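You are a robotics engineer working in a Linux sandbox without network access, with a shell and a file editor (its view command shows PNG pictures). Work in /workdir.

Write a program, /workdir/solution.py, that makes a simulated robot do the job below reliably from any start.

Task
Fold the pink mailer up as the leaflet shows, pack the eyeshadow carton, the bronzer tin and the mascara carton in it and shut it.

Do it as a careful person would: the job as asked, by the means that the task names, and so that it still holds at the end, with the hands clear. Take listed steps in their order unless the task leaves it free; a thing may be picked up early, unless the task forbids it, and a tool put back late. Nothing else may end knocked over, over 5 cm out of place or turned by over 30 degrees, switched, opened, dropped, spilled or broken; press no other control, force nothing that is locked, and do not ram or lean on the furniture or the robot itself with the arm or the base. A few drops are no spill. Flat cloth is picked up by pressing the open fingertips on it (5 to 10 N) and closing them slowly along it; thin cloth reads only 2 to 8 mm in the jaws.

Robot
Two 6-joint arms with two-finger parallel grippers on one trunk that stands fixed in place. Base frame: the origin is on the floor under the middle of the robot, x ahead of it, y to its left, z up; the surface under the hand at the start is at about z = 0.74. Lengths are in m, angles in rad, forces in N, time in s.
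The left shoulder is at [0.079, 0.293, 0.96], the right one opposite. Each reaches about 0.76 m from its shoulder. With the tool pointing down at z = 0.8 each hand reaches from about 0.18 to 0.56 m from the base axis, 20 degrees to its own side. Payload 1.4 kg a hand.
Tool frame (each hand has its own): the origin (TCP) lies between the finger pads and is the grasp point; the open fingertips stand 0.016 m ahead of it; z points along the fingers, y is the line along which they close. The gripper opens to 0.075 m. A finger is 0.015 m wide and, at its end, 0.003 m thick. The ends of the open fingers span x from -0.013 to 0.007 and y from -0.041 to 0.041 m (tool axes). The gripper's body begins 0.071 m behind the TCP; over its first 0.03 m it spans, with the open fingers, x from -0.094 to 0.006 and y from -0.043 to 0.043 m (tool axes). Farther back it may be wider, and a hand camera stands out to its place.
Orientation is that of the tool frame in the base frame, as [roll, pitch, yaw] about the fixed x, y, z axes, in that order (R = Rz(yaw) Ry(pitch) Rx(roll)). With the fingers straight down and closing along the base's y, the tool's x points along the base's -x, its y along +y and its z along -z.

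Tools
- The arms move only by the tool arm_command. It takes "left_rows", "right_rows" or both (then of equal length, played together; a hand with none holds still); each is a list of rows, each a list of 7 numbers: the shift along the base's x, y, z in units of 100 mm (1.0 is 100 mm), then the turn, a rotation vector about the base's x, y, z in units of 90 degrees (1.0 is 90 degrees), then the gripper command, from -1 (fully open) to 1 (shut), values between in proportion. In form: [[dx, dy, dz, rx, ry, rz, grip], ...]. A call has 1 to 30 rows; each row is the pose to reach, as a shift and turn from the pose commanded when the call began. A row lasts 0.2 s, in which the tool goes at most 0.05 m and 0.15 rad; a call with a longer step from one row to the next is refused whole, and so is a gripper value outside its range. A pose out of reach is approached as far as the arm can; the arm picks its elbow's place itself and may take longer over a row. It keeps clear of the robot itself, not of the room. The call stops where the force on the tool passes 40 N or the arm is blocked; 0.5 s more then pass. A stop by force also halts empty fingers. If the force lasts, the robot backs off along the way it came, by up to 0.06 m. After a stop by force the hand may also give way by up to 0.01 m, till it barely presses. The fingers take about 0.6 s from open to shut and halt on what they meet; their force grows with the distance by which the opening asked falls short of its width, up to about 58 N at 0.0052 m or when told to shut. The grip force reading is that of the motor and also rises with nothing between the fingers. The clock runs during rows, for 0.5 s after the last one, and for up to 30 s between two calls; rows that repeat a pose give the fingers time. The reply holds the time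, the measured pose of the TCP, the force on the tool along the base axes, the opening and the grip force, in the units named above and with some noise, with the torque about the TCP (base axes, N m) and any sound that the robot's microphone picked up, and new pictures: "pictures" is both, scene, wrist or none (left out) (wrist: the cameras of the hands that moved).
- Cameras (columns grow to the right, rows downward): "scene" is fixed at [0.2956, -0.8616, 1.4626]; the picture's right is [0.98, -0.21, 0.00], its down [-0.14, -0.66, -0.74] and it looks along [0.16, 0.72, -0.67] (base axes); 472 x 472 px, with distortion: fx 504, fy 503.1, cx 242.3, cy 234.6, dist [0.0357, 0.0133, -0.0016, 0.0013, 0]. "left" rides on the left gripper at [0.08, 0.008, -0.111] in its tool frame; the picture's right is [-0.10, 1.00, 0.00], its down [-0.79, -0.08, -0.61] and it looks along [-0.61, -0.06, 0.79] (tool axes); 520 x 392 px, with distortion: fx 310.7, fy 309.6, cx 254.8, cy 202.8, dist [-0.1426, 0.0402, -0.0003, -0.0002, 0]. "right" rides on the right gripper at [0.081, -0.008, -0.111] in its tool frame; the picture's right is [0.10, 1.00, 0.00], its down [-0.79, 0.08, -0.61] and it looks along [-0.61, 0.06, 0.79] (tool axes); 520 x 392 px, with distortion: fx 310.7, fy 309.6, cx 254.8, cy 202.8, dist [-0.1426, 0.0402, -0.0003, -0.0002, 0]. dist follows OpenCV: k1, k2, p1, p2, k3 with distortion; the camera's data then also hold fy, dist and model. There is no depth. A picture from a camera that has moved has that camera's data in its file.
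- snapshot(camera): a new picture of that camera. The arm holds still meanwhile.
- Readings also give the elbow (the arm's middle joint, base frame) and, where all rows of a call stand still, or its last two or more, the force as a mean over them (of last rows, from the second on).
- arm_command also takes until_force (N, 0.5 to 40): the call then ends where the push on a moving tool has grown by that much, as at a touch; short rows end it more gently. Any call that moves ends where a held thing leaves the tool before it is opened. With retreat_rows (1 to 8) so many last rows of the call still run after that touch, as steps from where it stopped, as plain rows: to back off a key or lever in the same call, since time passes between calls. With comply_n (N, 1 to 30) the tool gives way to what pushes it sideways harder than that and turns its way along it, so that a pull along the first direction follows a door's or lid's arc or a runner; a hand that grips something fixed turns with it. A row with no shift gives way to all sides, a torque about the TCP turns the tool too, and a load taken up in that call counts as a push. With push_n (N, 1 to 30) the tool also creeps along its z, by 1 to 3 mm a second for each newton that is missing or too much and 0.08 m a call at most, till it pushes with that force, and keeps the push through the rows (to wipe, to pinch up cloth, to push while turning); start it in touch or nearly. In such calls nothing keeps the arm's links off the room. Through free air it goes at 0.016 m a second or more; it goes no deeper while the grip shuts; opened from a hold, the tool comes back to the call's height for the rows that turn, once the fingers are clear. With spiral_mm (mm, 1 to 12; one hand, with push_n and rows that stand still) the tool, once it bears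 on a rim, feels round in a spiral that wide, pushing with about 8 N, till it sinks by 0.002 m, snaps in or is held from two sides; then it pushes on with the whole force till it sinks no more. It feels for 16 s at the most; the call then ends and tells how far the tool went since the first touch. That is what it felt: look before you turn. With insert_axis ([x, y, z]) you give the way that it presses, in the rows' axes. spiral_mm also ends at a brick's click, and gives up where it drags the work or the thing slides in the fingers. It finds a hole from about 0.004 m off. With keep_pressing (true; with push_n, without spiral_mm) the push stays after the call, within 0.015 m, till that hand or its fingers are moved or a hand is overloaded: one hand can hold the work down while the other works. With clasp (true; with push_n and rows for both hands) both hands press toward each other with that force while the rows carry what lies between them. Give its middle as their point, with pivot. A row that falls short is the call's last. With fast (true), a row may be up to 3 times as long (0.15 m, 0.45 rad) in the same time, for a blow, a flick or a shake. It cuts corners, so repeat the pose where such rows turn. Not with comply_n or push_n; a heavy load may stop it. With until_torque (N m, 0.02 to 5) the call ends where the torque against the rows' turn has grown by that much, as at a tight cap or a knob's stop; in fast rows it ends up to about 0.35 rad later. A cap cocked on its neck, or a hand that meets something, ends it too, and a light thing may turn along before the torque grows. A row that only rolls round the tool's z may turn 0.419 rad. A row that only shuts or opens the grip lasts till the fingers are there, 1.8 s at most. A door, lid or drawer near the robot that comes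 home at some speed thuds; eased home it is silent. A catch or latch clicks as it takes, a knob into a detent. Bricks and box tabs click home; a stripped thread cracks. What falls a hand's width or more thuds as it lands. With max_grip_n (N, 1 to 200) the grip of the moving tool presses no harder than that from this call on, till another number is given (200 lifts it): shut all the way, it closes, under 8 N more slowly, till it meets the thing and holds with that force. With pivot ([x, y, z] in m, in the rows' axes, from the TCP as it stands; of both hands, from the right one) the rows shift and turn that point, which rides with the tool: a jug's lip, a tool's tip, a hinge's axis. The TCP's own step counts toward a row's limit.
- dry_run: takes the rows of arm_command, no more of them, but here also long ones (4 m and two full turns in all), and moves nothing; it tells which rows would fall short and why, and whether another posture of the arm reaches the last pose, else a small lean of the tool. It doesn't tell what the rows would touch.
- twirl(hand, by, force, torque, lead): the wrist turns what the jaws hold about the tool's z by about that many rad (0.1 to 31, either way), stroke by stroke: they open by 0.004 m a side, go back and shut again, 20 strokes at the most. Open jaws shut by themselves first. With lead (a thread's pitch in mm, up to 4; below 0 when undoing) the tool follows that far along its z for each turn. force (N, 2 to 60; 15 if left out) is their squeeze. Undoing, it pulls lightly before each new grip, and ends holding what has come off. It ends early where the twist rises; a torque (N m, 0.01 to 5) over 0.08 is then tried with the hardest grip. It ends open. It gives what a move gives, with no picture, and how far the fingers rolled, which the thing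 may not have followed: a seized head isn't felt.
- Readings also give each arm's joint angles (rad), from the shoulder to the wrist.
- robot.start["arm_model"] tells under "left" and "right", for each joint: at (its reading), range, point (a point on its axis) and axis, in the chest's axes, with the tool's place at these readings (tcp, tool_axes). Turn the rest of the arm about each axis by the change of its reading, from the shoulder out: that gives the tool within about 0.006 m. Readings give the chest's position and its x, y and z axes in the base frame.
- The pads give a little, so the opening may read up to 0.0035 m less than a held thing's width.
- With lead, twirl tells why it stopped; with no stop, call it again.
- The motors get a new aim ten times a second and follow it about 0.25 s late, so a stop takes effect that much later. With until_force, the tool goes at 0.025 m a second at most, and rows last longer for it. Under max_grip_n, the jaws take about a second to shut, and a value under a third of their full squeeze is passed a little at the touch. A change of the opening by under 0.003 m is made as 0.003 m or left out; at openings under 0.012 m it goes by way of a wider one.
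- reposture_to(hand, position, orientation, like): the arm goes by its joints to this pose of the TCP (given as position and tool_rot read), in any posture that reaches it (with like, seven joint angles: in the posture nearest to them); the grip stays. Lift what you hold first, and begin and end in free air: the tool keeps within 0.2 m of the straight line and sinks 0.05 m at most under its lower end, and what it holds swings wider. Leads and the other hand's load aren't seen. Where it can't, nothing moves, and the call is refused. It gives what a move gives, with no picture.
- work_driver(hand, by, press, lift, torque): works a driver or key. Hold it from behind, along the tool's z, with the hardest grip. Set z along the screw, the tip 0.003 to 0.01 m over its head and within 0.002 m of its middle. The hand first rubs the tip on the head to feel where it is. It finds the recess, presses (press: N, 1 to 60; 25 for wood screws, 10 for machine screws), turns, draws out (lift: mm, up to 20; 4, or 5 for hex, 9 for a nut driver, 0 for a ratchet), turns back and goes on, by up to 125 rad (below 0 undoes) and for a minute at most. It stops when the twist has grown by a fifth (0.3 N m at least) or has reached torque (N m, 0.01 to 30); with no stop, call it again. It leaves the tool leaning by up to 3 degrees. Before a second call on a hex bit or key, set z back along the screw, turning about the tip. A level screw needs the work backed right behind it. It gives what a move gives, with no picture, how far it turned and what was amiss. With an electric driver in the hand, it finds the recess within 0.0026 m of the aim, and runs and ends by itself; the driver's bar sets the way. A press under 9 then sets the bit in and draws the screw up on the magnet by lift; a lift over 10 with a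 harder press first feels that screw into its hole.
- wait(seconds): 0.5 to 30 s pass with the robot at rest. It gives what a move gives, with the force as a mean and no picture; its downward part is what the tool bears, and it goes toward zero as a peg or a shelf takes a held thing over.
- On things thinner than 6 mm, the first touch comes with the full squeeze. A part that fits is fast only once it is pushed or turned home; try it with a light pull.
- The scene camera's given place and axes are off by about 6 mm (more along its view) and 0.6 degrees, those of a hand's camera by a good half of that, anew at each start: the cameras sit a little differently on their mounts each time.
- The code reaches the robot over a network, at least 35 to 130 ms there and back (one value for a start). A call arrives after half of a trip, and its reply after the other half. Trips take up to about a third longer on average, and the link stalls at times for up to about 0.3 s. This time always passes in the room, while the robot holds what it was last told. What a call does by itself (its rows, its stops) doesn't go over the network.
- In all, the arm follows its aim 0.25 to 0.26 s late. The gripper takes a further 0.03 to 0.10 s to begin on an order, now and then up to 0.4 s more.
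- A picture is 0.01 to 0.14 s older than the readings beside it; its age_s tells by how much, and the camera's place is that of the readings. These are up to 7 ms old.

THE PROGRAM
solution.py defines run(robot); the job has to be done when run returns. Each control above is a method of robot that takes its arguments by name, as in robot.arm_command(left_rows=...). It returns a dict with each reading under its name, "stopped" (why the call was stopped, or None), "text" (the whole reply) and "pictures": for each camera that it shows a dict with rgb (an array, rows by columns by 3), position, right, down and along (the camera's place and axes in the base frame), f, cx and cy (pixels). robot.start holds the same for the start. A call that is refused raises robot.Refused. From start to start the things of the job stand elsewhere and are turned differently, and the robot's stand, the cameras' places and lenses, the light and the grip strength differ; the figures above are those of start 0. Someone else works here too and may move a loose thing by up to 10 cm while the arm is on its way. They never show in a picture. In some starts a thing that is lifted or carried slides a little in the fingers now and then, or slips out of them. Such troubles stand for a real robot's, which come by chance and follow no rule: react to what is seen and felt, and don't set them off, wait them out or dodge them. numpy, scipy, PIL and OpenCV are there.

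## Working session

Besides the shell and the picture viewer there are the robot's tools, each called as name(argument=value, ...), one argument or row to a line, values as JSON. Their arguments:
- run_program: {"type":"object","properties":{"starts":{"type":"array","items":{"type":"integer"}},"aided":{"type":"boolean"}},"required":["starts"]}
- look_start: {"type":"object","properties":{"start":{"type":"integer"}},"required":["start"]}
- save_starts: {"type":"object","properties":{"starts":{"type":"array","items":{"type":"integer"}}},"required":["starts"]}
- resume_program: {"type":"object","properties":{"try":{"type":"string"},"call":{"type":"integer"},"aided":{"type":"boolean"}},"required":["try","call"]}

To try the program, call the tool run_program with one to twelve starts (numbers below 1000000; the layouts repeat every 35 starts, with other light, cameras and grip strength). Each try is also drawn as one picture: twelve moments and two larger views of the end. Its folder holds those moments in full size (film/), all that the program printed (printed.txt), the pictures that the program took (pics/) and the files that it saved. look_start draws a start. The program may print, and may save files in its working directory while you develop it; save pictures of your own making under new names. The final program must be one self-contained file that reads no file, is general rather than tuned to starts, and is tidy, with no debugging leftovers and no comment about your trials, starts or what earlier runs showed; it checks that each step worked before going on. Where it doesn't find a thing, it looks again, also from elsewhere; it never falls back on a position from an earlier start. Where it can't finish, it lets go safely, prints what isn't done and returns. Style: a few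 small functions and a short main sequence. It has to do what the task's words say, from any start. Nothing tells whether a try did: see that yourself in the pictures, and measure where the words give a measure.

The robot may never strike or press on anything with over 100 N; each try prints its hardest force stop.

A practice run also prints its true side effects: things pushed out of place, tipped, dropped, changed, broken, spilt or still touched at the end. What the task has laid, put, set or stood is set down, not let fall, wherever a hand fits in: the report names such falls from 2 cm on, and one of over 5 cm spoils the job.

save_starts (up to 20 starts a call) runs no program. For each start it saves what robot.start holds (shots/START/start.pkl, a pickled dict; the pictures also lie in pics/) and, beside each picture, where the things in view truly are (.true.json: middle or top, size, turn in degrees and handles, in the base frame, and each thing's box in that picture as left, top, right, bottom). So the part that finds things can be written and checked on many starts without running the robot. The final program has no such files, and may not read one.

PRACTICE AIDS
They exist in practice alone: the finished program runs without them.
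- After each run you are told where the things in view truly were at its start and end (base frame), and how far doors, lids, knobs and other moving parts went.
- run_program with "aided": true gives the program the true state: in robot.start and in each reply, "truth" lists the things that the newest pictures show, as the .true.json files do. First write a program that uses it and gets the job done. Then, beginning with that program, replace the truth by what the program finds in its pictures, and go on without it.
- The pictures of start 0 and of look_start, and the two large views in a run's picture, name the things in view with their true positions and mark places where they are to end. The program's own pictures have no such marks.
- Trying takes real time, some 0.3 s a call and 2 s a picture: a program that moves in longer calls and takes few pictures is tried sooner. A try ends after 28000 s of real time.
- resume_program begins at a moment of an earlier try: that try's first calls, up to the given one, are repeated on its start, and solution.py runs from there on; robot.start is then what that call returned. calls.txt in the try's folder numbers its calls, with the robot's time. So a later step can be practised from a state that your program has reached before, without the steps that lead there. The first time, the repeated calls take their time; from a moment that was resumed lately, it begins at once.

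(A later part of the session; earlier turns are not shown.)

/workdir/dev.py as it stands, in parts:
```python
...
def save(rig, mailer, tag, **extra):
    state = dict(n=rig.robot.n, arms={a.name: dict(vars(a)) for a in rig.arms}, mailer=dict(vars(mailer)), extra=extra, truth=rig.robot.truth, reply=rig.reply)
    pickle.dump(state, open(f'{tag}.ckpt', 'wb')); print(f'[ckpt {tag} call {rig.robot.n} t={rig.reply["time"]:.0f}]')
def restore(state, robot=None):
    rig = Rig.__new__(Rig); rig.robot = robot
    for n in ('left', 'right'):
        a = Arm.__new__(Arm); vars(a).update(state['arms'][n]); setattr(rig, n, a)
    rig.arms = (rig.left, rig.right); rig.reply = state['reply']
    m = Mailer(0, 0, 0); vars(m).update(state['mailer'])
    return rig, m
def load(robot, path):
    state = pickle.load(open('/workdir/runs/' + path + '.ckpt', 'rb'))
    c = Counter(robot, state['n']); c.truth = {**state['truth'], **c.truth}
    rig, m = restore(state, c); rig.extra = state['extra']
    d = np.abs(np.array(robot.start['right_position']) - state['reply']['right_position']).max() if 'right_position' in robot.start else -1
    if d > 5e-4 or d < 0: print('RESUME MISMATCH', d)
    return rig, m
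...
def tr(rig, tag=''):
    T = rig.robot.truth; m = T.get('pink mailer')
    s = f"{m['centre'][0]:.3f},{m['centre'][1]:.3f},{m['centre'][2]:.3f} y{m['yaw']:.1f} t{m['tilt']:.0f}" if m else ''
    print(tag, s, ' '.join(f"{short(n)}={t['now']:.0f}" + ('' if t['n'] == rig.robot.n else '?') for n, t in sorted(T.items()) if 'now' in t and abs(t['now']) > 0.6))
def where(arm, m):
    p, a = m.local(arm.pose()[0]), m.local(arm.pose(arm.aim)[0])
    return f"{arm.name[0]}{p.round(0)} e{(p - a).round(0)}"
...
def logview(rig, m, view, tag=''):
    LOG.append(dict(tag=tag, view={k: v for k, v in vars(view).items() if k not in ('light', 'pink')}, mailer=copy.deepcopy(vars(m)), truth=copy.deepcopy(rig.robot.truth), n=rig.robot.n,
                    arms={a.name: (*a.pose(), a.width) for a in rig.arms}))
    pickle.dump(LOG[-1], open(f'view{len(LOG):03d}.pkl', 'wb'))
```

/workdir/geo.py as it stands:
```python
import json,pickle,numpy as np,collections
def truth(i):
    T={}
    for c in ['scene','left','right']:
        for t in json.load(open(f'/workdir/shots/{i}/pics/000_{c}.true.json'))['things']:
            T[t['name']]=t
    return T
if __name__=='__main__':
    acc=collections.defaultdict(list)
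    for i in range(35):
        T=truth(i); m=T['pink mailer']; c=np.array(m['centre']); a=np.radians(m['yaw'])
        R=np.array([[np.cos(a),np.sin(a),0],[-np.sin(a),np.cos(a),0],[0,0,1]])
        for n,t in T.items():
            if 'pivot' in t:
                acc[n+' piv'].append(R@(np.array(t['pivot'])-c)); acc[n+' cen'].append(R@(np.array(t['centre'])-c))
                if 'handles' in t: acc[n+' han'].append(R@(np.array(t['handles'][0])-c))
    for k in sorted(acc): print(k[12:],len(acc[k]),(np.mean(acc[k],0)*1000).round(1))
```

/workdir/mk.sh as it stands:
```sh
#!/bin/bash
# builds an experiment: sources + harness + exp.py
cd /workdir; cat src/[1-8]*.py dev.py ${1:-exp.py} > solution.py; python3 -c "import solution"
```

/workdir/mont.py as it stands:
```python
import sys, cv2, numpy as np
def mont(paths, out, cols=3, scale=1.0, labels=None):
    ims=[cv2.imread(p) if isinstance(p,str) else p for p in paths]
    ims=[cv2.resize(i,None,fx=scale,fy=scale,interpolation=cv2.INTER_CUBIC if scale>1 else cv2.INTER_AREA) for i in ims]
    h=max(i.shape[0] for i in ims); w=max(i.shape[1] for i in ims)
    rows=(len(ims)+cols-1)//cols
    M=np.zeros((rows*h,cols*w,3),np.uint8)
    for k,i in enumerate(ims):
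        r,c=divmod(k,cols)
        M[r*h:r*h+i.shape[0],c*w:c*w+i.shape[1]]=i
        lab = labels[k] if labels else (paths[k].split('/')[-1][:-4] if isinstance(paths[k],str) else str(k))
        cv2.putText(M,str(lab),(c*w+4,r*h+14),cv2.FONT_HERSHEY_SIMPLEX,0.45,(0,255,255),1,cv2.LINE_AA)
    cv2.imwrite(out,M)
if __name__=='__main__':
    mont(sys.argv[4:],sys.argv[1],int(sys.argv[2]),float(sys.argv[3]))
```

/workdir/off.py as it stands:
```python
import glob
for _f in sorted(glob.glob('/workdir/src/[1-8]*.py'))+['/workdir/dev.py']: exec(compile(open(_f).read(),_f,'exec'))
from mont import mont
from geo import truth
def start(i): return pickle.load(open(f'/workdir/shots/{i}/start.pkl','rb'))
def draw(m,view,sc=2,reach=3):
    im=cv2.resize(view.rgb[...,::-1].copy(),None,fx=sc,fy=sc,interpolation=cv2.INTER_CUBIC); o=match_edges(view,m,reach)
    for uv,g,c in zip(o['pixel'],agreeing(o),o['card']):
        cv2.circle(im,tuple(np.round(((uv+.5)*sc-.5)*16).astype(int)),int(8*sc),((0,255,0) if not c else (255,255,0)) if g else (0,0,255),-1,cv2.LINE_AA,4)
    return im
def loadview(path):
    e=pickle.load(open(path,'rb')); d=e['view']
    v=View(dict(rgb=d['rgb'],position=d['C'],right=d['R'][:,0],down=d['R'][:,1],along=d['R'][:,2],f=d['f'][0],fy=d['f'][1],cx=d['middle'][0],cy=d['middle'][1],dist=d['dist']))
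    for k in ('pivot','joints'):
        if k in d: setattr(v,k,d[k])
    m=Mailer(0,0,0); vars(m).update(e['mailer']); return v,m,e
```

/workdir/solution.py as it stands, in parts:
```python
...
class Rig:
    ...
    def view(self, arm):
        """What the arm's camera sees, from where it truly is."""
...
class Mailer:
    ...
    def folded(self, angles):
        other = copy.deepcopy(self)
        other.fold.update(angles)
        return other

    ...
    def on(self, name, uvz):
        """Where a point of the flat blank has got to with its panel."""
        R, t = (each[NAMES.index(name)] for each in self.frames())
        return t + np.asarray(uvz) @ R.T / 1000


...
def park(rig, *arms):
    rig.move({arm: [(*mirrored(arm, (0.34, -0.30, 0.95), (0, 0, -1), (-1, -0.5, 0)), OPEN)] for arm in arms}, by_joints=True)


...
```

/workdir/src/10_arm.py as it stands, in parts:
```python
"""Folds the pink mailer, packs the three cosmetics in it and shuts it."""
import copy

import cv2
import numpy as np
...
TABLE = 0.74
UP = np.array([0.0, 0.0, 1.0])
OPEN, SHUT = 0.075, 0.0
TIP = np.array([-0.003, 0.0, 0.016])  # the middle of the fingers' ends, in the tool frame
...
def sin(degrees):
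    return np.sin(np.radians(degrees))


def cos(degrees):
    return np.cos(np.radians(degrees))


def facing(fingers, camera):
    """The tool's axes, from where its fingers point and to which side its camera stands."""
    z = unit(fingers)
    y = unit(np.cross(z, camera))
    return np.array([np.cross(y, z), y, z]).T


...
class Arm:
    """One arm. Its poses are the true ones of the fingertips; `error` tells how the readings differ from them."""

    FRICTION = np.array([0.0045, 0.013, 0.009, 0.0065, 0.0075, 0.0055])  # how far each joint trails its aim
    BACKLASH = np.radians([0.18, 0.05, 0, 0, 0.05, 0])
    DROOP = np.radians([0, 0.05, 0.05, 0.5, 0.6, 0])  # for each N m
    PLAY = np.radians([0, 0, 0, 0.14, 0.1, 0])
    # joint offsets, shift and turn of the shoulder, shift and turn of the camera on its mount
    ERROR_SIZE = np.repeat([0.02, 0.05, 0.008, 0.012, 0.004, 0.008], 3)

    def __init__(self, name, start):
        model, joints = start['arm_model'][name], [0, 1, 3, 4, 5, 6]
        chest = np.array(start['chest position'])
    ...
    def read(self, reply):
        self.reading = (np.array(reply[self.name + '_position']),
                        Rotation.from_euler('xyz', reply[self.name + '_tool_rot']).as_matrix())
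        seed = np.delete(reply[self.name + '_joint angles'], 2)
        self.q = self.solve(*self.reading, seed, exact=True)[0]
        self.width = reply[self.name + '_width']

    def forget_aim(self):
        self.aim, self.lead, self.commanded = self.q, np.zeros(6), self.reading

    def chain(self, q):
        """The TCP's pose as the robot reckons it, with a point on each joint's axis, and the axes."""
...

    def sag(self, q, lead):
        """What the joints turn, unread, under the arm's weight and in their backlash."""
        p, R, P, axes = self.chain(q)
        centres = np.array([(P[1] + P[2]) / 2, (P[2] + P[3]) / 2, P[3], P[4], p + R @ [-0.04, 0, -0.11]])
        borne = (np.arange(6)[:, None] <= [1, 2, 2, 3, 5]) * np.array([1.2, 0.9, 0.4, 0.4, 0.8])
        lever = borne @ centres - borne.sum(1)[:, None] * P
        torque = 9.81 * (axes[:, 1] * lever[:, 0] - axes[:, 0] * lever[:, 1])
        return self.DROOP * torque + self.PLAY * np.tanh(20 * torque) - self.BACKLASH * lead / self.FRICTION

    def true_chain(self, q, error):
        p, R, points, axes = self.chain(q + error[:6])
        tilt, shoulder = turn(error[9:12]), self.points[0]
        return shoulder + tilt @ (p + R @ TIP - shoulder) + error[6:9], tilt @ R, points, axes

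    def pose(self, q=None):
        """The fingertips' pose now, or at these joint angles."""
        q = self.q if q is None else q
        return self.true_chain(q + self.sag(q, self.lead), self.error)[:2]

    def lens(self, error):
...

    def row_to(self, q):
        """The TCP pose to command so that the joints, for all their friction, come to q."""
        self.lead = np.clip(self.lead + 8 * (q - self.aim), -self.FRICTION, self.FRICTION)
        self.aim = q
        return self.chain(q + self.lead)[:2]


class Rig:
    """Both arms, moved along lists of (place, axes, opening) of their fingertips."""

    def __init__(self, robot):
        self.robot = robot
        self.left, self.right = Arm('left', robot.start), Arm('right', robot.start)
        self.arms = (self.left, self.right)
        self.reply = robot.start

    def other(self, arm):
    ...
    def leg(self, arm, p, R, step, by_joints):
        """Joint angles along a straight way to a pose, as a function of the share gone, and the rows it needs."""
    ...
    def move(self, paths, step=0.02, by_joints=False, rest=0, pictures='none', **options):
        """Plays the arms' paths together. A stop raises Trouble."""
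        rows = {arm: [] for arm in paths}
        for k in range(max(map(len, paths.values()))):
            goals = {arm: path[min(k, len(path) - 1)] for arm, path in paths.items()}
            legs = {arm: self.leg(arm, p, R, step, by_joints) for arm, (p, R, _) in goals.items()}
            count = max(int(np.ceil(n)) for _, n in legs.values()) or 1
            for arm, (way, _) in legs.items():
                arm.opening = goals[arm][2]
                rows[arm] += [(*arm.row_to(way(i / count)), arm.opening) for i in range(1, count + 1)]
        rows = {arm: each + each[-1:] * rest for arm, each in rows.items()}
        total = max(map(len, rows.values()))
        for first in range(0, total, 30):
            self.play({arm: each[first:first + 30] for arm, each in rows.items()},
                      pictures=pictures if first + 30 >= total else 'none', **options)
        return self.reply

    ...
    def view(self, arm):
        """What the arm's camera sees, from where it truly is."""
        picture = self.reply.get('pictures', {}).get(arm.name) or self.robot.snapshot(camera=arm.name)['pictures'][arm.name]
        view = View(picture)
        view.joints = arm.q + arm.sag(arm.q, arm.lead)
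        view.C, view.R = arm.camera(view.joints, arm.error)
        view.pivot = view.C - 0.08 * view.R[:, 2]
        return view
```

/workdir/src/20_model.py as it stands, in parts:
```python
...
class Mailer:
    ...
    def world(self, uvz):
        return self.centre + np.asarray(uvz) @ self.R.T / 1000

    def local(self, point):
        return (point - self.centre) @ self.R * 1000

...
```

resume_program(
  try="011_start19",
  call=26,
  aided=true,
)

```text
start 19: the program ran to its end; ended at 134 s after 20 calls; force stops 0; side effects: none; picture: runs/012_start19/film.png
truly, at the start (base frame, m): pink mailer middle [0.379, -0.035, 0.741], turned -87.0 degrees; eyeshadow carton middle [0.289, 0.272, 0.748], turned 73.0 degrees; pink mailer inside top [0.383, -0.035, 0.743], turned -87.0 degrees; bronzer tin middle [0.4, 0.297, 0.748], turned -75.0 degrees; mascara carton middle [0.331, -0.357, 0.749], turned -54.0 degrees; pink mailer right front ear middle [0.295, -0.16, 0.741], turned to -0.0 degrees (shut 90.0, open 0.0); pink mailer left front ear middle [0.283, 0.08, 0.741], turned to -0.0 degrees (shut 90.0, open 0.0); pink mailer left wall top middle [0.37, 0.137, 0.741], turned to 0.0 degrees (shut 90.0, open 0.0); pink mailer left outer wall middle [0.372, 0.099, 0.741], turned to -0.0 degrees (shut 90.0, open 0.0); pink mailer left inner wall middle [0.368, 0.176, 0.741], turned to 0.0 degrees (shut 90.0, open 0.0); pink mailer right outer wall middle [0.386, -0.169, 0.741], turned to -0.0 degrees (shut 90.0, open 0.0); pink mailer front wall middle [0.288, -0.04, 0.741], turned to 0.0 degrees (shut 90.0, open 0.0); pink mailer right wall top middle [0.388, -0.208, 0.741], turned to 0.0 degrees (shut 90.0, open 0.0);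 pink mailer right inner wall middle [0.39, -0.246, 0.741], turned to 0.0 degrees (shut 90.0, open 0.0); pink mailer left back ear middle [0.464, 0.089, 0.741], turned to 0.0 degrees (shut 90.0, open 0.0); pink mailer right back ear middle [0.476, -0.15, 0.741], turned to 0.0 degrees (shut 90.0, open 0.0)
truly, at the end (base frame, m): pink mailer middle [0.379, -0.035, 0.741], turned -87.0 degrees; eyeshadow carton middle [0.289, 0.272, 0.748], turned 73.0 degrees; pink mailer inside top [0.383, -0.035, 0.743], turned -87.0 degrees; bronzer tin middle [0.4, 0.297, 0.748], turned -75.0 degrees; mascara carton middle [0.331, -0.357, 0.749], turned -54.0 degrees; pink mailer front wall middle [0.288, -0.04, 0.742], turned to 0.0 degrees (shut 90.0, open 0.0); pink mailer back wall middle [0.471, -0.03, 0.741], turned to -0.0 degrees (shut 90.0, open 0.0); pink mailer right outer wall middle [0.386, -0.169, 0.741], turned to -0.0 degrees (shut 90.0, open 0.0); pink mailer left outer wall middle [0.372, 0.099, 0.742], turned to 0.0 degrees (shut 90.0, open 0.0); pink mailer right front ear middle [0.295, -0.16, 0.742], turned to 0.0 degrees (shut 90.0, open 0.0); pink mailer right back ear middle [0.476, -0.15, 0.741], turned to -0.0 degrees (shut 90.0, open 0.0); pink mailer left front ear middle [0.283, 0.08, 0.742], turned to 0.0 degrees (shut 90.0, open 0.0); pink mailer left back ear middle [0.464, 0.089, 0.742], turned to 0.0 degrees (shut 90.0, open 0.0); pink mailer right wall top middle [0.388, -0.208, 0.741], turned to -0.0 degrees (shut 90.0, open 0.0); pink mailer left wall top middle [0.37, 0.137, 0.742], turned to -0.0 degrees (shut 90.0, open 0.0); pink mailer lid middle [0.562, -0.026, 0.741], turned to -0.0 degrees (shut 90.0, open 0.0)
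truly, parts that move: pink mailer right front ear turns from 90 (shut) to 0 (open) degrees: -0 at the start, -0 to -0 on the way, 0 at the end; pink mailer left front ear turns from 90 (shut) to 0 (open) degrees: -0 at the start, -0 to -0 on the way, 0 at the end; pink mailer left wall top turns from 90 (shut) to 0 (open) degrees: 0 at the start, 0 to 0 on the way, -0 at the end; pink mailer left outer wall turns from 90 (shut) to 0 (open) degrees: -0 at the start, -0 to -0 on the way, 0 at the end; pink mailer left inner wall turns from 90 (shut) to 0 (open) degrees: 0 at the start, 0 to 0 on the way, -0 at the end; pink mailer right outer wall turns from 90 (shut) to 0 (open) degrees: -0 at the start, -0 to -0 on the way, -0 at the end; pink mailer front wall turns from 90 (shut) to 0 (open) degrees: 0 at the start, 0 to 0 on the way, 0 at the end; pink mailer right wall top turns from 90 (shut) to 0 (open) degrees: 0 at the start, 0 to 0 on the way, -0 at the end
8 l[-31.  -2.   8.] e[-1. -2. -0.] [0.2, -0.1, 0.8]
4 l[-31.  -2.   3.] e[-1. -2. -1.] [-0.3, 0.3, 1.0]
2 l[-30.  -2.   2.] e[-0. -2.  0.] [-0.1, 1.7, 2.8]
0 l[-30.  -2.   2.] e[-0. -2.  2.] [-1.5, 2.0, 3.6]
-4 l[-30.  -2.   2.] e[-0. -2.  6.] [-2.2, 2.8, 4.9]
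-10 l[-30.  -2.   1.] e[ 0. -2. 11.] [-1.7, 2.0, 7.1]
-20 l[-30.  -2.   0.] e[-0. -2. 20.] [-1.6, 2.0, 10.9]
-30 l[-30.  -2.  -0.] e[ 0. -2. 30.] [-4.8, 4.5, 13.8]
-40 l[-30.  -2.  -1.] e[-0. -2. 39.] [-3.2, 3.7, 17.8]
 0.379,-0.035,0.741 y-87.0 t0 
(10, 0) l[-29.  -2.  -1.] e[-9. -2. 39.] [-4.3, 6.4, 15.5]
(0, 10) l[-31.  -1.  -1.] e[ -1. -11.  39.] [-0.5, -3.6, 14.9]
(-10, 0) l[-32.  -0.  -1.] e[ 8. -0. 39.] [1.4, -3.0, 15.0]
(0, -10) l[-29.  -3.  -1.] e[ 1.  7. 39.] [-1.1, 2.9, 16.5]
(0, 0) l[-30.  -2.  -1.] e[ 0. -2. 39.] [-6.6, 2.9, 16.2]
 0.379,-0.035,0.741 y-87.0 t0 
l[-31.   2.  59.] e[-1.  2. -1.]
repost [-1.4  3.2 11.5] time: 129.4
left_position: [0.3706, -0.0057, 0.8315]
left_tool_rot: [3.131, 0.033, 1.984]
left_force: [-3.5, 4.7, -0.6]
left_wrist_torque: [0.0, -0.1, 0.04]
left_width: 0.0
left_grasp_force: 42.0
left
l[-30.   3.  51.] e[1. 1. 1.]
l[-10.  20.  61.] e[ 0. -0.  1.]
l[10. -1. 71.] e[ 0. -1.  1.]
```

```bash
cd /workdir && cat > tmp/t.py <<'EOF'
import pickle,numpy as np
np.set_printoptions(suppress=True,linewidth=200)
D=pickle.load(open('runs/012_start19/d.pkl','rb'))
T=[];E=[]
for n,qc,q,(p,R,P,A),F,M in D:
    J=np.vstack([np.cross(A,p-P).T,A.T]); tau=-J.T@np.r_[F,M]; T.append(tau);E.append(qc-q); print(tau.round(2),(qc-q).round(3))
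T,E=np.array(T),np.array(E)
print([(np.polyfit(E[:,j],T[:,j],1)).round(2) for j in range(6)])
EOF
python3 tmp/t.py; cat runs/012_start19/calls.txt | sed -n '1,3p;24,30p'
```

```text
[-0.07 -0.55 -1.7  -1.47  0.03 -0.12] [ 0.004  0.018 -0.019  0.005 -0.004 -0.003]
[ 0.02  0.38  0.24  0.03 -0.06  0.02] [ 0.005  0.021 -0.006  0.002 -0.005 -0.002]
[-0.02  0.32  0.04 -0.15 -0.04  0.01] [ 0.003  0.017 -0.005  0.004 -0.005 -0.001]
[ 0.44  0.86  0.05 -0.45 -0.15  0.07] [ 0.003  0.02  -0.004  0.001 -0.005 -0.003]
[ 0.14  1.   -0.15 -0.71 -0.03 -0.02] [ 0.003  0.023 -0.002 -0.004 -0.005 -0.003]
[ 0.15  1.37 -0.22 -0.96 -0.07 -0.02] [ 0.003  0.03   0.    -0.014 -0.005 -0.002]
[ 0.07  2.41  0.47 -0.87 -0.08 -0.02] [ 0.002  0.04   0.004 -0.027 -0.007 -0.003]
[ 0.13  3.95  1.2  -1.02 -0.12 -0.04] [ 0.003  0.057  0.011 -0.053 -0.008 -0.003]
[-0.16  4.31  0.33 -2.12 -0.05 -0.07] [ 0.001  0.077  0.014 -0.076 -0.01  -0.004]
[ 0.1   6.38  1.77 -1.77 -0.26 -0.01] [ 0.002  0.096  0.018 -0.1   -0.011 -0.003]
[ 0.56  4.97  0.43 -2.42 -0.36 -0.  ] [ 0.008  0.078  0.023 -0.133 -0.025  0.002]
[-1.28  6.51  3.5  -0.17  0.19 -0.08] [-0.018  0.062  0.026 -0.131  0.003 -0.019]
[-0.5   6.61  3.87  0.12  0.01  0.02] [-0.003  0.065  0.034 -0.092  0.008 -0.007]
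[ 0.48  6.1   2.09 -1.33 -0.44  0.1 ] [ 0.007  0.086  0.023 -0.087 -0.024  0.007]
[-1.11  5.43  0.9  -2.12  0.13 -0.23] [-0.015  0.085  0.019 -0.105 -0.019 -0.015]
[ 0.08  0.56  0.58  0.28 -0.04  0.01] [ 0.003  0.011  0.016 -0.007  0.003 -0.001]
[ 0.09 -1.26 -2.44 -2.07  0.01 -0.13] [ 0.001  0.021 -0.02   0.015  0.002 -0.007]
[ 0.25 -1.29 -2.2  -1.86 -0.08 -0.03] [ 0.001  0.015 -0.01   0.005 -0.004  0.005]
[array([67.08, -0.08]), array([89.08, -1.4 ]), array([93.61, -0.15]), array([ 4.49, -0.86]), array([11.54,  0.  ]), array([ 7.99, -0.  ])]
1 3.0 s arm_command
2 3.1 s snapshot
3 8.2 s arm_command
24 91.8 s arm_command
25 95.9 s arm_command
26 98.4 s arm_command
27 103.6 s arm_command
28 106.1 s arm_command
29 107.5 s arm_command
30 108.9 s arm_command
```

```bash
cd /workdir && cat >> tmp/t.py <<'EOF'
FR=np.array([0.0045, 0.013, 0.009, 0.0065, 0.0075, 0.0055])
for k4 in (10,20,40):
  kp=np.array([80,80,80,k4,10,10]); print(k4)
  for n,qc,q,(p,R,P,A),F,M in D[6:15]:
    tip=p+R@[-.003,0,.016]; J=np.cross(A,tip-P); W=1/(FR*kp)
    f=np.linalg.lstsq(J*W[:,None],(qc-q)/FR,rcond=None)[0]; print((-f).round(1),F,((qc-q)/FR-J@f*W).round(1))
EOF
python3 tmp/t.py | tail -30
```

```text
10
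[-0.3  0.4  5.9] [-1.7, 2.0, 7.1] [ 0.4  0.8 -1.   0.1  0.1 -0.6]
[-0.9  0.8  9.5] [-1.6, 2.0, 10.9] [ 0.7  0.8 -0.9  0.1  0.3 -0.2]
[-1.3  1.1 12.9] [-4.8, 4.5, 13.8] [ 0.6  1.1 -1.2  0.1  0.2 -0.3]
[-1.8  1.4 16.2] [-3.2, 3.7, 17.8] [ 0.9  1.3 -1.4  0.1  0.5  0.1]
[-1.7  2.5 15.4] [-4.3, 6.4, 15.5] [ 1.1  0.4 -0.1 -0.   0.8  0.6]
[-3.4  1.1 15.1] [-0.5, -3.6, 14.9] [-2.1 -0.7  0.3  0.1 -1.5 -1.5]
[-2.5  0.9 14.8] [1.4, -3.0, 15.0] [ 0.8 -0.5  0.8 -0.1  0.4  0. ]
[-1.1  1.7 15.1] [-1.1, 2.9, 16.5] [ 1.1  0.9 -0.7 -0.   0.9  1.2]
[-2.4  1.  16.4] [-6.6, 2.9, 16.2] [-2.2  0.4 -1.3  0.2 -1.6 -1.8]
20
[-1.1  1.1  6.9] [-1.7, 2.0, 7.1] [ 0.4  0.6 -0.7  0.2  0.1 -0.3]
[-2.2  2.1 11.3] [-1.6, 2.0, 10.9] [ 0.7  0.5 -0.4  0.   0.4  0.3]
[-3.2  2.9 15.4] [-4.8, 4.5, 13.8] [ 0.6  0.6 -0.6  0.   0.4  0.4]
[-4.3  3.9 19.5] [-3.2, 3.7, 17.8] [ 0.9  0.7 -0.5 -0.   0.8  1. ]
[-4.8  5.6 19.6] [-4.3, 6.4, 15.5] [ 1.2 -0.4  0.9 -0.4  1.1  1.8]
[-6.6  4.2 19.3] [-0.5, -3.6, 14.9] [-2.1 -1.5  1.4 -0.2 -1.1 -0.3]
[-4.7  3.1 17.8] [1.4, -3.0, 15.0] [ 0.8 -1.   1.6 -0.4  0.7  0.9]
[-3.3  3.8 18. ] [-1.1, 2.9, 16.5] [ 1.1  0.4  0.  -0.3  1.1  1.9]
[-5.   3.6 19.9] [-6.6, 2.9, 16.2] [-2.1 -0.3 -0.4  0.2 -1.3 -0.8]
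40
[-2.4  2.5  8.7] [-1.7, 2.0, 7.1] [ 0.5  0.3 -0.3  0.   0.3  0.2]
[-4.6  4.5 14.5] [-1.6, 2.0, 10.9] [ 0.7 -0.1  0.4 -0.4  0.7  1.1]
[-6.6  6.3 19.9] [-4.8, 4.5, 13.8] [ 0.6 -0.2  0.6 -0.6  0.8  1.6]
[-8.6  8.3 25.4] [-3.2, 3.7, 17.8] [ 1.  -0.4  0.9 -1.   1.3  2.6]
[-10.2  11.1  26.8] [-4.3, 6.4, 15.5] [ 1.3 -1.7  2.7 -1.8  1.7  3.8]
[-12.    9.7  26.6] [-0.5, -3.6, 14.9] [-2.  -2.8  3.2 -1.5 -0.5  1.9]
[-8.5  6.8 22.8] [1.4, -3.0, 15.0] [ 0.8 -2.   2.8 -1.6  1.1  2.3]
[-7.   7.5 22.9] [-1.1, 2.9, 16.5] [ 1.3 -0.5  1.3 -1.3  1.6  3.2]
[-9.8  8.3 26.3] [-6.6, 2.9, 16.2] [-2.  -1.4  1.2 -0.6 -0.7  0.9]
```

```bash
cd /workdir && python3 - <<'EOF'
s=open('src/10_arm.py').read()
s=s.replace("""    BACKLASH =""","""    STIFFNESS = np.array([80, 80, 80, 10, 10, 10])  # N m for each rad
    BACKLASH =""")
s=s.replace("""        self.aim, self.lead, self.commanded = self.q, np.zeros(6), self.reading
""","""        self.aim = self.sent = self.q
        self.lead, self.push, self.commanded = np.zeros(6), np.zeros(3), self.reading
""")
s=s.replace('''    def sag(self, q, lead):
        """What the joints turn, unread, under the arm's weight and in their backlash."""''','''    def sag(self, q, load=0):
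        """What the joints turn, unread, under the arm's weight and its load and in their backlash."""''')
s=s.replace("axes[:, 0] * lever[:, 1])\n","axes[:, 0] * lever[:, 1]) - load\n")
s=s.replace("self.BACKLASH * lead /","self.BACKLASH * self.lead /")
s=s.replace('''        q = self.q if q is None else q
        return self.true_chain(q + self.sag(q, self.lead), self.error)[:2]
''','''        return self.true_chain(self.joints() if q is None else q + self.sag(q), self.error)[:2]

    def joints(self):
        """The joints' angles now, with what they give way unread."""
        behind = self.sent - self.q
        return self.q + self.sag(self.q, self.STIFFNESS * (behind - np.clip(behind, -self.FRICTION, self.FRICTION)))
''')
s=s.replace("self.sag(q, self.lead)","self.sag(q)")
s=s.replace('''    def row_to(self, q):
        """The TCP pose to command so that the joints, for all their friction, come to q."""
        self.lead = np.clip(self.lead + 8 * (q - self.aim), -self.FRICTION, self.FRICTION)
        self.aim = q
        return self.chain(q + self.lead)[:2]
''','''    def row_to(self, q, push):
        """The TCP pose to command so that the soft joints, for all their friction, come to q and push so hard."""
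        p, R, points, axes = self.chain(q)
        load = np.cross(axes, p + R @ TIP - points) @ push
        self.lead = np.clip(self.lead + 8 * (q - self.aim), -self.FRICTION, self.FRICTION)
        self.aim, self.push = q, push
        self.sent = np.clip(q + self.lead + load * (1 / self.STIFFNESS + self.DROOP), *(self.range + (0.005, -0.005)).T)
        return self.chain(self.sent)[:2]
''')
s=s.replace('''    """Both arms, moved along lists of (place, axes, opening) of their fingertips."""''','''    """Both arms, moved along lists of goals."""''')
s=s.replace('''class Rig:''','''# the fingertips' place and axes, the opening, and the force with which they are to push there
Goal = namedtuple('Goal', 'p R opening push', defaults=(SHUT, np.zeros(3)))


class Rig:''')
s=s.replace("import copy\n","import copy\nfrom collections import namedtuple\n")
s=s.replace('''            goals = {arm: path[min(k, len(path) - 1)] for arm, path in paths.items()}
            legs = {arm: self.leg(arm, p, R, step, by_joints) for arm, (p, R, _) in goals.items()}
            count = max(int(np.ceil(n)) for _, n in legs.values()) or 1
            for arm, (way, _) in legs.items():
                arm.opening = goals[arm][2]
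                rows[arm] += [(*arm.row_to(way(i / count)), arm.opening) for i in range(1, count + 1)]
''','''            goals = {arm: Goal(*path[min(k, len(path) - 1)]) for arm, path in paths.items()}
            legs = {arm: self.leg(arm, goal.p, goal.R, step, by_joints) for arm, goal in goals.items()}
            count = int(max(n + np.linalg.norm(goals[arm].push - arm.push) / 2.5 for arm, (_, n) in legs.items())) + 1
            for arm, (way, _) in legs.items():
                arm.opening, pushes = goals[arm].opening, np.linspace(arm.push, goals[arm].push, count + 1)
                rows[arm] += [(*arm.row_to(way(i / count), pushes[i]), arm.opening) for i in range(1, count + 1)]
''')
s=s.replace("view.joints = arm.q + arm.sag(arm.q, arm.lead)","view.joints = arm.joints()")
open('src/10_arm.py','w').write(s)
s=open('dev.py').read()
s=s.replace("setattr(rig, n, a)\n","setattr(rig, n, a)\n        if not hasattr(a,'sent'): a.sent=a.aim+a.lead; a.push=np.zeros(3)\n")
open('dev.py','w').write(s)
EOF
cat > exp.py <<'EOF'
def run(robot):
    rig, m = load(robot, '011_start19/cal')
    L, a = rig.arms
    RH=m.R@facing((0,0,-1),(-1,-0.3,0))
    rig.move({L:[(m.world([0,0,30]),RH,SHUT)]},by_joints=True)
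    rig.move({L:[(m.world([0,0,3]),RH,SHUT),(m.world([0,0,3]),RH,SHUT,-15*UP)]},step=.01)
    print(where(L,m))
    n=-m.R[:,0]
    V=[('x',t) for t in (0,15,30)]+[('pad',t) for t in (8,30,50,66)]
    for kind,t in V:
        f=(-sin(t),0,-cos(t))
        if kind=='x':
            R=m.R@facing(f,(-cos(t),0,sin(t))); w=SHUT; front=np.array([.008,0,0]); low=np.array([-.008 if t else 0,0,0])
        else:
            R=m.R@facing(f,(0,-1,0)); w=OPEN; sg=-np.sign(R[:,1]@n); front=np.array([0,sg*.0375,0]); low=np.array([0,sg*.0405,0])
        def G(u,z,F=(0,0)):
            p=m.world([u,0,z])-R@front; p[2]=TABLE+z/1000-(R@low)[2]
            return (p,R,w,F[0]*n+F[1]*UP)
        for P in (3,6):
            rig.move({a:[G(256,25)]},by_joints=True,pictures='wrist' if P==3 else 'none')
            rig.move({a:[G(254,0),G(254,0,(0,-2)),G(244,0,(1,-1.5)),G(244,0,(P,-1))]},step=.005,rest=1)
            s0=(m.local(a.pose()[0]+a.pose()[1]@front)).round(1)
            rig.move({a:[G(244,2,(P,0.5)),G(243,16,(P,0.5))]},step=.003,rest=1)
            s1=(m.local(a.pose()[0]+a.pose()[1]@front)).round(1)
            tr(rig,f'{kind}{t} P{P} {s0} {s1}')
            rig.move({a:[G(250,18),G(262,25)]},step=.01)
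EOF
./mk.sh
```

```text
(no output)
```

resume_program(
  try="011_start19",
  call=26,
  aided=true,
)

```text
start 19: the program ran to its end; ended at 227 s after 58 calls; force stops 0; side effects: gift is still touched; picture: runs/013_start19/film.png
truly, at the start (base frame, m): pink mailer middle [0.379, -0.035, 0.741], turned -87.0 degrees; eyeshadow carton middle [0.289, 0.272, 0.748], turned 73.0 degrees; pink mailer inside top [0.383, -0.035, 0.743], turned -87.0 degrees; bronzer tin middle [0.4, 0.297, 0.748], turned -75.0 degrees; mascara carton middle [0.331, -0.357, 0.749], turned -54.0 degrees; pink mailer right front ear middle [0.295, -0.16, 0.741], turned to -0.0 degrees (shut 90.0, open 0.0); pink mailer left front ear middle [0.283, 0.08, 0.741], turned to -0.0 degrees (shut 90.0, open 0.0); pink mailer left wall top middle [0.37, 0.137, 0.741], turned to 0.0 degrees (shut 90.0, open 0.0); pink mailer left outer wall middle [0.372, 0.099, 0.741], turned to -0.0 degrees (shut 90.0, open 0.0); pink mailer left inner wall middle [0.368, 0.176, 0.741], turned to 0.0 degrees (shut 90.0, open 0.0); pink mailer right outer wall middle [0.386, -0.169, 0.741], turned to -0.0 degrees (shut 90.0, open 0.0); pink mailer front wall middle [0.288, -0.04, 0.741], turned to 0.0 degrees (shut 90.0, open 0.0); pink mailer right wall top middle [0.388, -0.208, 0.741], turned to 0.0 degrees (shut 90.0, open 0.0); pink mailer right inner wall middle [0.39, -0.246, 0.741], turned to 0.0 degrees (shut 90.0, open 0.0); pink mailer left back ear middle [0.464, 0.089, 0.741], turned to 0.0 degrees (shut 90.0, open 0.0); pink mailer right back ear middle [0.476, -0.15, 0.741], turned to 0.0 degrees (shut 90.0, open 0.0)
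truly, at the end (base frame, m): pink mailer middle [0.379, -0.031, 0.741], turned -87.0 degrees; eyeshadow carton middle [0.289, 0.272, 0.748], turned 73.0 degrees; pink mailer inside top [0.383, -0.031, 0.743], turned -87.0 degrees; bronzer tin middle [0.4, 0.297, 0.748], turned -75.0 degrees; mascara carton middle [0.321, -0.332, 0.749], turned -51.0 degrees; pink mailer right inner wall middle [0.39, -0.242, 0.743], turned to 1.2 degrees (shut 90.0, open 0.0); pink mailer front wall middle [0.288, -0.036, 0.742], turned to 0.0 degrees (shut 90.0, open 0.0); pink mailer back wall middle [0.471, -0.026, 0.741], turned to 0.0 degrees (shut 90.0, open 0.0); pink mailer right wall top middle [0.388, -0.204, 0.742], turned to 1.1 degrees (shut 90.0, open 0.0); pink mailer left outer wall middle [0.372, 0.103, 0.742], turned to 0.0 degrees (shut 90.0, open 0.0); pink mailer right outer wall middle [0.386, -0.165, 0.742], turned to 0.2 degrees (shut 90.0, open 0.0); pink mailer left front ear middle [0.282, 0.084, 0.742], turned to 0.0 degrees (shut 90.0, open 0.0); pink mailer right front ear middle [0.295, -0.156, 0.742], turned to 0.0 degrees (shut 90.0, open 0.0); pink mailer left back ear middle [0.463, 0.094, 0.742], turned to 0.0 degrees (shut 90.0, open 0.0); pink mailer right back ear middle [0.476, -0.146, 0.742], turned to 0.0 degrees (shut 90.0, open 0.0); pink mailer left wall top middle [0.37, 0.142, 0.742], turned to -0.0 degrees (shut 90.0, open 0.0)
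truly, parts that move: pink mailer right front ear turns from 90 (shut) to 0 (open) degrees: -0 at the start, -0 to -0 on the way, 0 at the end; pink mailer left front ear turns from 90 (shut) to 0 (open) degrees: -0 at the start, -0 to -0 on the way, 0 at the end; pink mailer left wall top turns from 90 (shut) to 0 (open) degrees: 0 at the start, 0 to 0 on the way, -0 at the end; pink mailer left outer wall turns from 90 (shut) to 0 (open) degrees: -0 at the start, -0 to -0 on the way, 0 at the end; pink mailer left inner wall turns from 90 (shut) to 0 (open) degrees: 0 at the start, 0 to 0 on the way, 0 at the end; pink mailer right outer wall turns from 90 (shut) to 0 (open) degrees: -0 at the start, -0 to 4.6 on the way, 0.2 at the end; pink mailer front wall turns from 90 (shut) to 0 (open) degrees: 0 at the start, 0 to 0 on the way, 0 at the end; pink mailer right wall top turns from 90 (shut) to 0 (open) degrees: 0 at the start, 0 to 5 on the way, 1.1 at the end
l[ 0. -2.  2.] e[ 0. -2. -1.]
x0 P3 [246.   -1.7   0.8] [228.3  -1.4  19.2] 0.379,-0.035,0.741 y-87.0 t0 RIW=1 RWT=1
x0 P6 [245.6  -2.   -0.3] [240.8  -2.4  17.2] 0.379,-0.032,0.741 y-87.0 t0 RIW=5 ROW=3 RWT=5
x15 P3 [241.9  -2.7   3.5] [228.9  -3.7  25.9] 0.379,-0.032,0.741 y-87.0 t0 RIW=1
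x15 P6 [219.   -8.8  11.6] [214.7  -7.   30.5] 0.379,-0.032,0.741 y-87.0 t0 
x30 P3 [236.1  -2.1  11.9] [229.9  -6.4  29.5] 0.379,-0.032,0.741 y-87.0 t0 
x30 P6 [223.7  -7.6  16.7] [218.2 -11.8  35.7] 0.379,-0.032,0.741 y-87.0 t0 
pad8 P3 [248.8  -2.5   0.5] [239.6  -3.2  15.7] 0.379,-0.032,0.741 y-87.0 t0 RIW=2 ROW=4 RWT=2
pad8 P6 [240.   -2.7   0.3] [238.6  -2.6  16.7] 0.379,-0.032,0.741 y-87.0 t0 RIW=4 ROW=3 RWT=4
pad30 P3 [240.   -2.9   2. ] [239.   -2.1  18.5] 0.379,-0.032,0.741 y-87.0 t0 RIW=2 ROW=5 RWT=3
pad30 P6 [240.   -0.2   1.6] [238.7  -0.4  18.3] 0.379,-0.031,0.741 y-87.0 t0 RIW=4 ROW=4 RWT=4
pad50 P3 [240.2  -1.1   3. ] [231.4  -5.2  22.6] 0.379,-0.031,0.741 y-87.0 t0 RIW=1
pad50 P6 [240.   -2.5   2.7] [219.6  -8.1  28.3] 0.379,-0.031,0.741 y-87.0 t0 RIW=1 RWT=1
pad66 P3 [240.   -1.2   2.9] [233.2  -3.5  23.8] 0.379,-0.031,0.741 y-87.0 t0 
pad66 P6 [239.7   0.5   3.1] [224.9  -4.6  27.7] 0.379,-0.031,0.741 y-87.0 t0 RIW=1 RWT=1
```

```bash
cd /workdir
cat > exp.py <<'EOF'
def run(robot):
    rig, m = load(robot, '011_start19/cal')
    L, a = rig.arms
    rig.move({a:[(np.array([.38,-.17,.84]),facing((0,.79,-.55),(0,-.6,-.8)),OPEN)]},by_joints=True)
    for cam,w in (((-1,0,0),SHUT),((0,1,0),SHUT),((0,1,0),OPEN)):
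        rig.move({L:[(np.array([.38,.0,.84]),facing((0,0,-1),cam),w)]},by_joints=True,rest=4)
        rig.reply['pictures']={}; logview(rig,m,rig.view(a))
    park(rig,L,a)
    RH=m.R@facing((.5,0,-.85),(0,-1,0))
    hold=m.world([-35,15,3])
    rig.move({L:[(hold+.03*UP,RH,SHUT)]},by_joints=True)
    rig.move({L:[(hold,RH,SHUT),(hold,RH,SHUT,-20*UP)]},step=.01)
    t,w=15,.03
    R=m.R@facing((0,sin(t),-cos(t)),(1,0,0)); sg=-np.sign(R[:,1]@m.R[:,1]); pad=R@[0,sg*w/2,0]
    def G(th,over=0,C=0,M=None,down=0):
        M=.19*min(th/20,1) if M is None else M
        rad=m.R@[0,-cos(th),sin(th)]; tan=m.R@[0,sin(th),cos(th)]
        c=m.folded({'front':th}).on('front',(40,-127.2+over,-1.5))
        return (c-pad+UP*.0008,R,w,tan*M/(.0707-over/1000)-C*rad-down*UP)
    g=G(0,-8); rig.move({a:[(g[0]+.03*UP,R,w)]},by_joints=True,pictures='both')
    rig.move({a:[G(0,-8),G(0,-8,down=2),G(0,0,1,down=1.5),G(0,0,4,down=1)]},step=.005,rest=1)
    def arc(a0,a1): return [G(th,np.interp(th,[50,80],[0,12]),np.interp(th,[45,75],[4,0])) for th in np.arange(a0,a1+.1,5)]
    def rep(tag):
        p=m.local(a.pose()[0]+a.pose()[1]@R.T@pad); tr(rig,f'{tag} pad {p.round(0)} ang {np.degrees(np.arctan2(p[2]-1.5,-56.5-p[1])):.0f}')
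    for th in (15,30,45,60,75,90):
        rig.move({a:arc(th-10,th)},step=.005,rest=1); rep(th)
    for th in (90,100,110,120):
        rig.move({a:[G(x,12) for x in np.arange(60,th+1,5)] if th>90 else [G(90,12)]},step=.005,rest=2); rep(th)
        rig.move({a:[G(x,12,M=0) for x in np.arange(th,54,-5)]},step=.005,rest=2,pictures='both'); rep('released')
EOF
./mk.sh
```

```text
(no output)
```

resume_program(
  try="011_start19",
  call=26,
  aided=true,
)

```text
start 19: the program crashed; ended at 109 s after 4 calls; force stops 0; side effects: none; picture: runs/014_start19/film.png
truly, at the start (base frame, m): pink mailer middle [0.379, -0.035, 0.741], turned -87.0 degrees; eyeshadow carton middle [0.289, 0.272, 0.748], turned 73.0 degrees; pink mailer inside top [0.383, -0.035, 0.743], turned -87.0 degrees; bronzer tin middle [0.4, 0.297, 0.748], turned -75.0 degrees; mascara carton middle [0.331, -0.357, 0.749], turned -54.0 degrees; pink mailer right front ear middle [0.295, -0.16, 0.741], turned to -0.0 degrees (shut 90.0, open 0.0); pink mailer left front ear middle [0.283, 0.08, 0.741], turned to -0.0 degrees (shut 90.0, open 0.0); pink mailer left wall top middle [0.37, 0.137, 0.741], turned to 0.0 degrees (shut 90.0, open 0.0); pink mailer left outer wall middle [0.372, 0.099, 0.741], turned to -0.0 degrees (shut 90.0, open 0.0); pink mailer left inner wall middle [0.368, 0.176, 0.741], turned to 0.0 degrees (shut 90.0, open 0.0); pink mailer right outer wall middle [0.386, -0.169, 0.741], turned to -0.0 degrees (shut 90.0, open 0.0); pink mailer front wall middle [0.288, -0.04, 0.741], turned to 0.0 degrees (shut 90.0, open 0.0); pink mailer right wall top middle [0.388, -0.208, 0.741], turned to 0.0 degrees (shut 90.0, open 0.0); pink mailer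 right inner wall middle [0.39, -0.246, 0.741], turned to 0.0 degrees (shut 90.0, open 0.0); pink mailer left back ear middle [0.464, 0.089, 0.741], turned to 0.0 degrees (shut 90.0, open 0.0); pink mailer right back ear middle [0.476, -0.15, 0.741], turned to 0.0 degrees (shut 90.0, open 0.0)
truly, at the end (base frame, m): pink mailer middle [0.379, -0.035, 0.741], turned -87.0 degrees; eyeshadow carton middle [0.289, 0.272, 0.748], turned 73.0 degrees; pink mailer inside top [0.383, -0.035, 0.743], turned -87.0 degrees; bronzer tin middle [0.4, 0.297, 0.748], turned -75.0 degrees; pink mailer right outer wall middle [0.386, -0.169, 0.741], turned to -0.0 degrees (shut 90.0, open 0.0); pink mailer right wall top middle [0.388, -0.208, 0.741], turned to 0.0 degrees (shut 90.0, open 0.0); pink mailer right inner wall middle [0.39, -0.246, 0.741], turned to 0.0 degrees (shut 90.0, open 0.0); pink mailer right back ear middle [0.476, -0.15, 0.741], turned to 0.0 degrees (shut 90.0, open 0.0); pink mailer right front ear middle [0.295, -0.16, 0.741], turned to -0.0 degrees (shut 90.0, open 0.0); pink mailer back wall middle [0.471, -0.03, 0.741], turned to -0.0 degrees (shut 90.0, open 0.0); pink mailer left outer wall middle [0.372, 0.099, 0.741], turned to -0.0 degrees (shut 90.0, open 0.0); pink mailer front wall middle [0.288, -0.04, 0.741], turned to 0.0 degrees (shut 90.0, open 0.0); pink mailer left back ear middle [0.464, 0.089, 0.741], turned to 0.0 degrees (shut 90.0, open 0.0); pink mailer left front ear middle [0.283, 0.08, 0.741], turned to -0.0 degrees (shut 90.0, open 0.0); pink mailer left wall top middle [0.37, 0.137, 0.741], turned to 0.0 degrees (shut 90.0, open 0.0); pink mailer left inner wall middle [0.368, 0.176, 0.741], turned to 0.0 degrees (shut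 90.0, open 0.0)
truly, parts that move: pink mailer right front ear turns from 90 (shut) to 0 (open) degrees: -0 at the start, -0 to -0 on the way, -0 at the end; pink mailer left front ear turns from 90 (shut) to 0 (open) degrees: -0 at the start, -0 to -0 on the way, -0 at the end; pink mailer left wall top turns from 90 (shut) to 0 (open) degrees: 0 at the start, 0 to 0 on the way, 0 at the end; pink mailer left outer wall turns from 90 (shut) to 0 (open) degrees: -0 at the start, -0 to -0 on the way, -0 at the end; pink mailer left inner wall turns from 90 (shut) to 0 (open) degrees: 0 at the start, 0 to 0 on the way, 0 at the end; pink mailer right outer wall turns from 90 (shut) to 0 (open) degrees: -0 at the start, -0 to -0 on the way, -0 at the end; pink mailer front wall turns from 90 (shut) to 0 (open) degrees: 0 at the start, 0 to 0 on the way, 0 at the end; pink mailer right wall top turns from 90 (shut) to 0 (open) degrees: 0 at the start, 0 to 0 on the way, 0 at the end
Traceback (most recent call last):
  File "solution.py", line 694, in run
    rig.move({L:[(np.array([.38,.0,.84]),facing((0,0,-1),cam),w)]},by_joints=True,rest=4)
    ~~~~~~~~^^^^^^^^^^^^^^^^^^^^^^^^^^^^^^^^^^^^^^^^^^^^^^^^^^^^^^^^^^^^^^^^^^^^^^^^^^^^^
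  File "solution.py", line 197, in move
    self.play({arm: each[first:first + 30] for arm, each in rows.items()},
    ~~~~~~~~~^^^^^^^^^^^^^^^^^^^^^^^^^^^^^^^^^^^^^^^^^^^^^^^^^^^^^^^^^^^^^
  File "solution.py", line 215, in play
    raise Trouble(fault)
<run_path>.Trouble: row 1 steps farther than a row can; nothing moved
```

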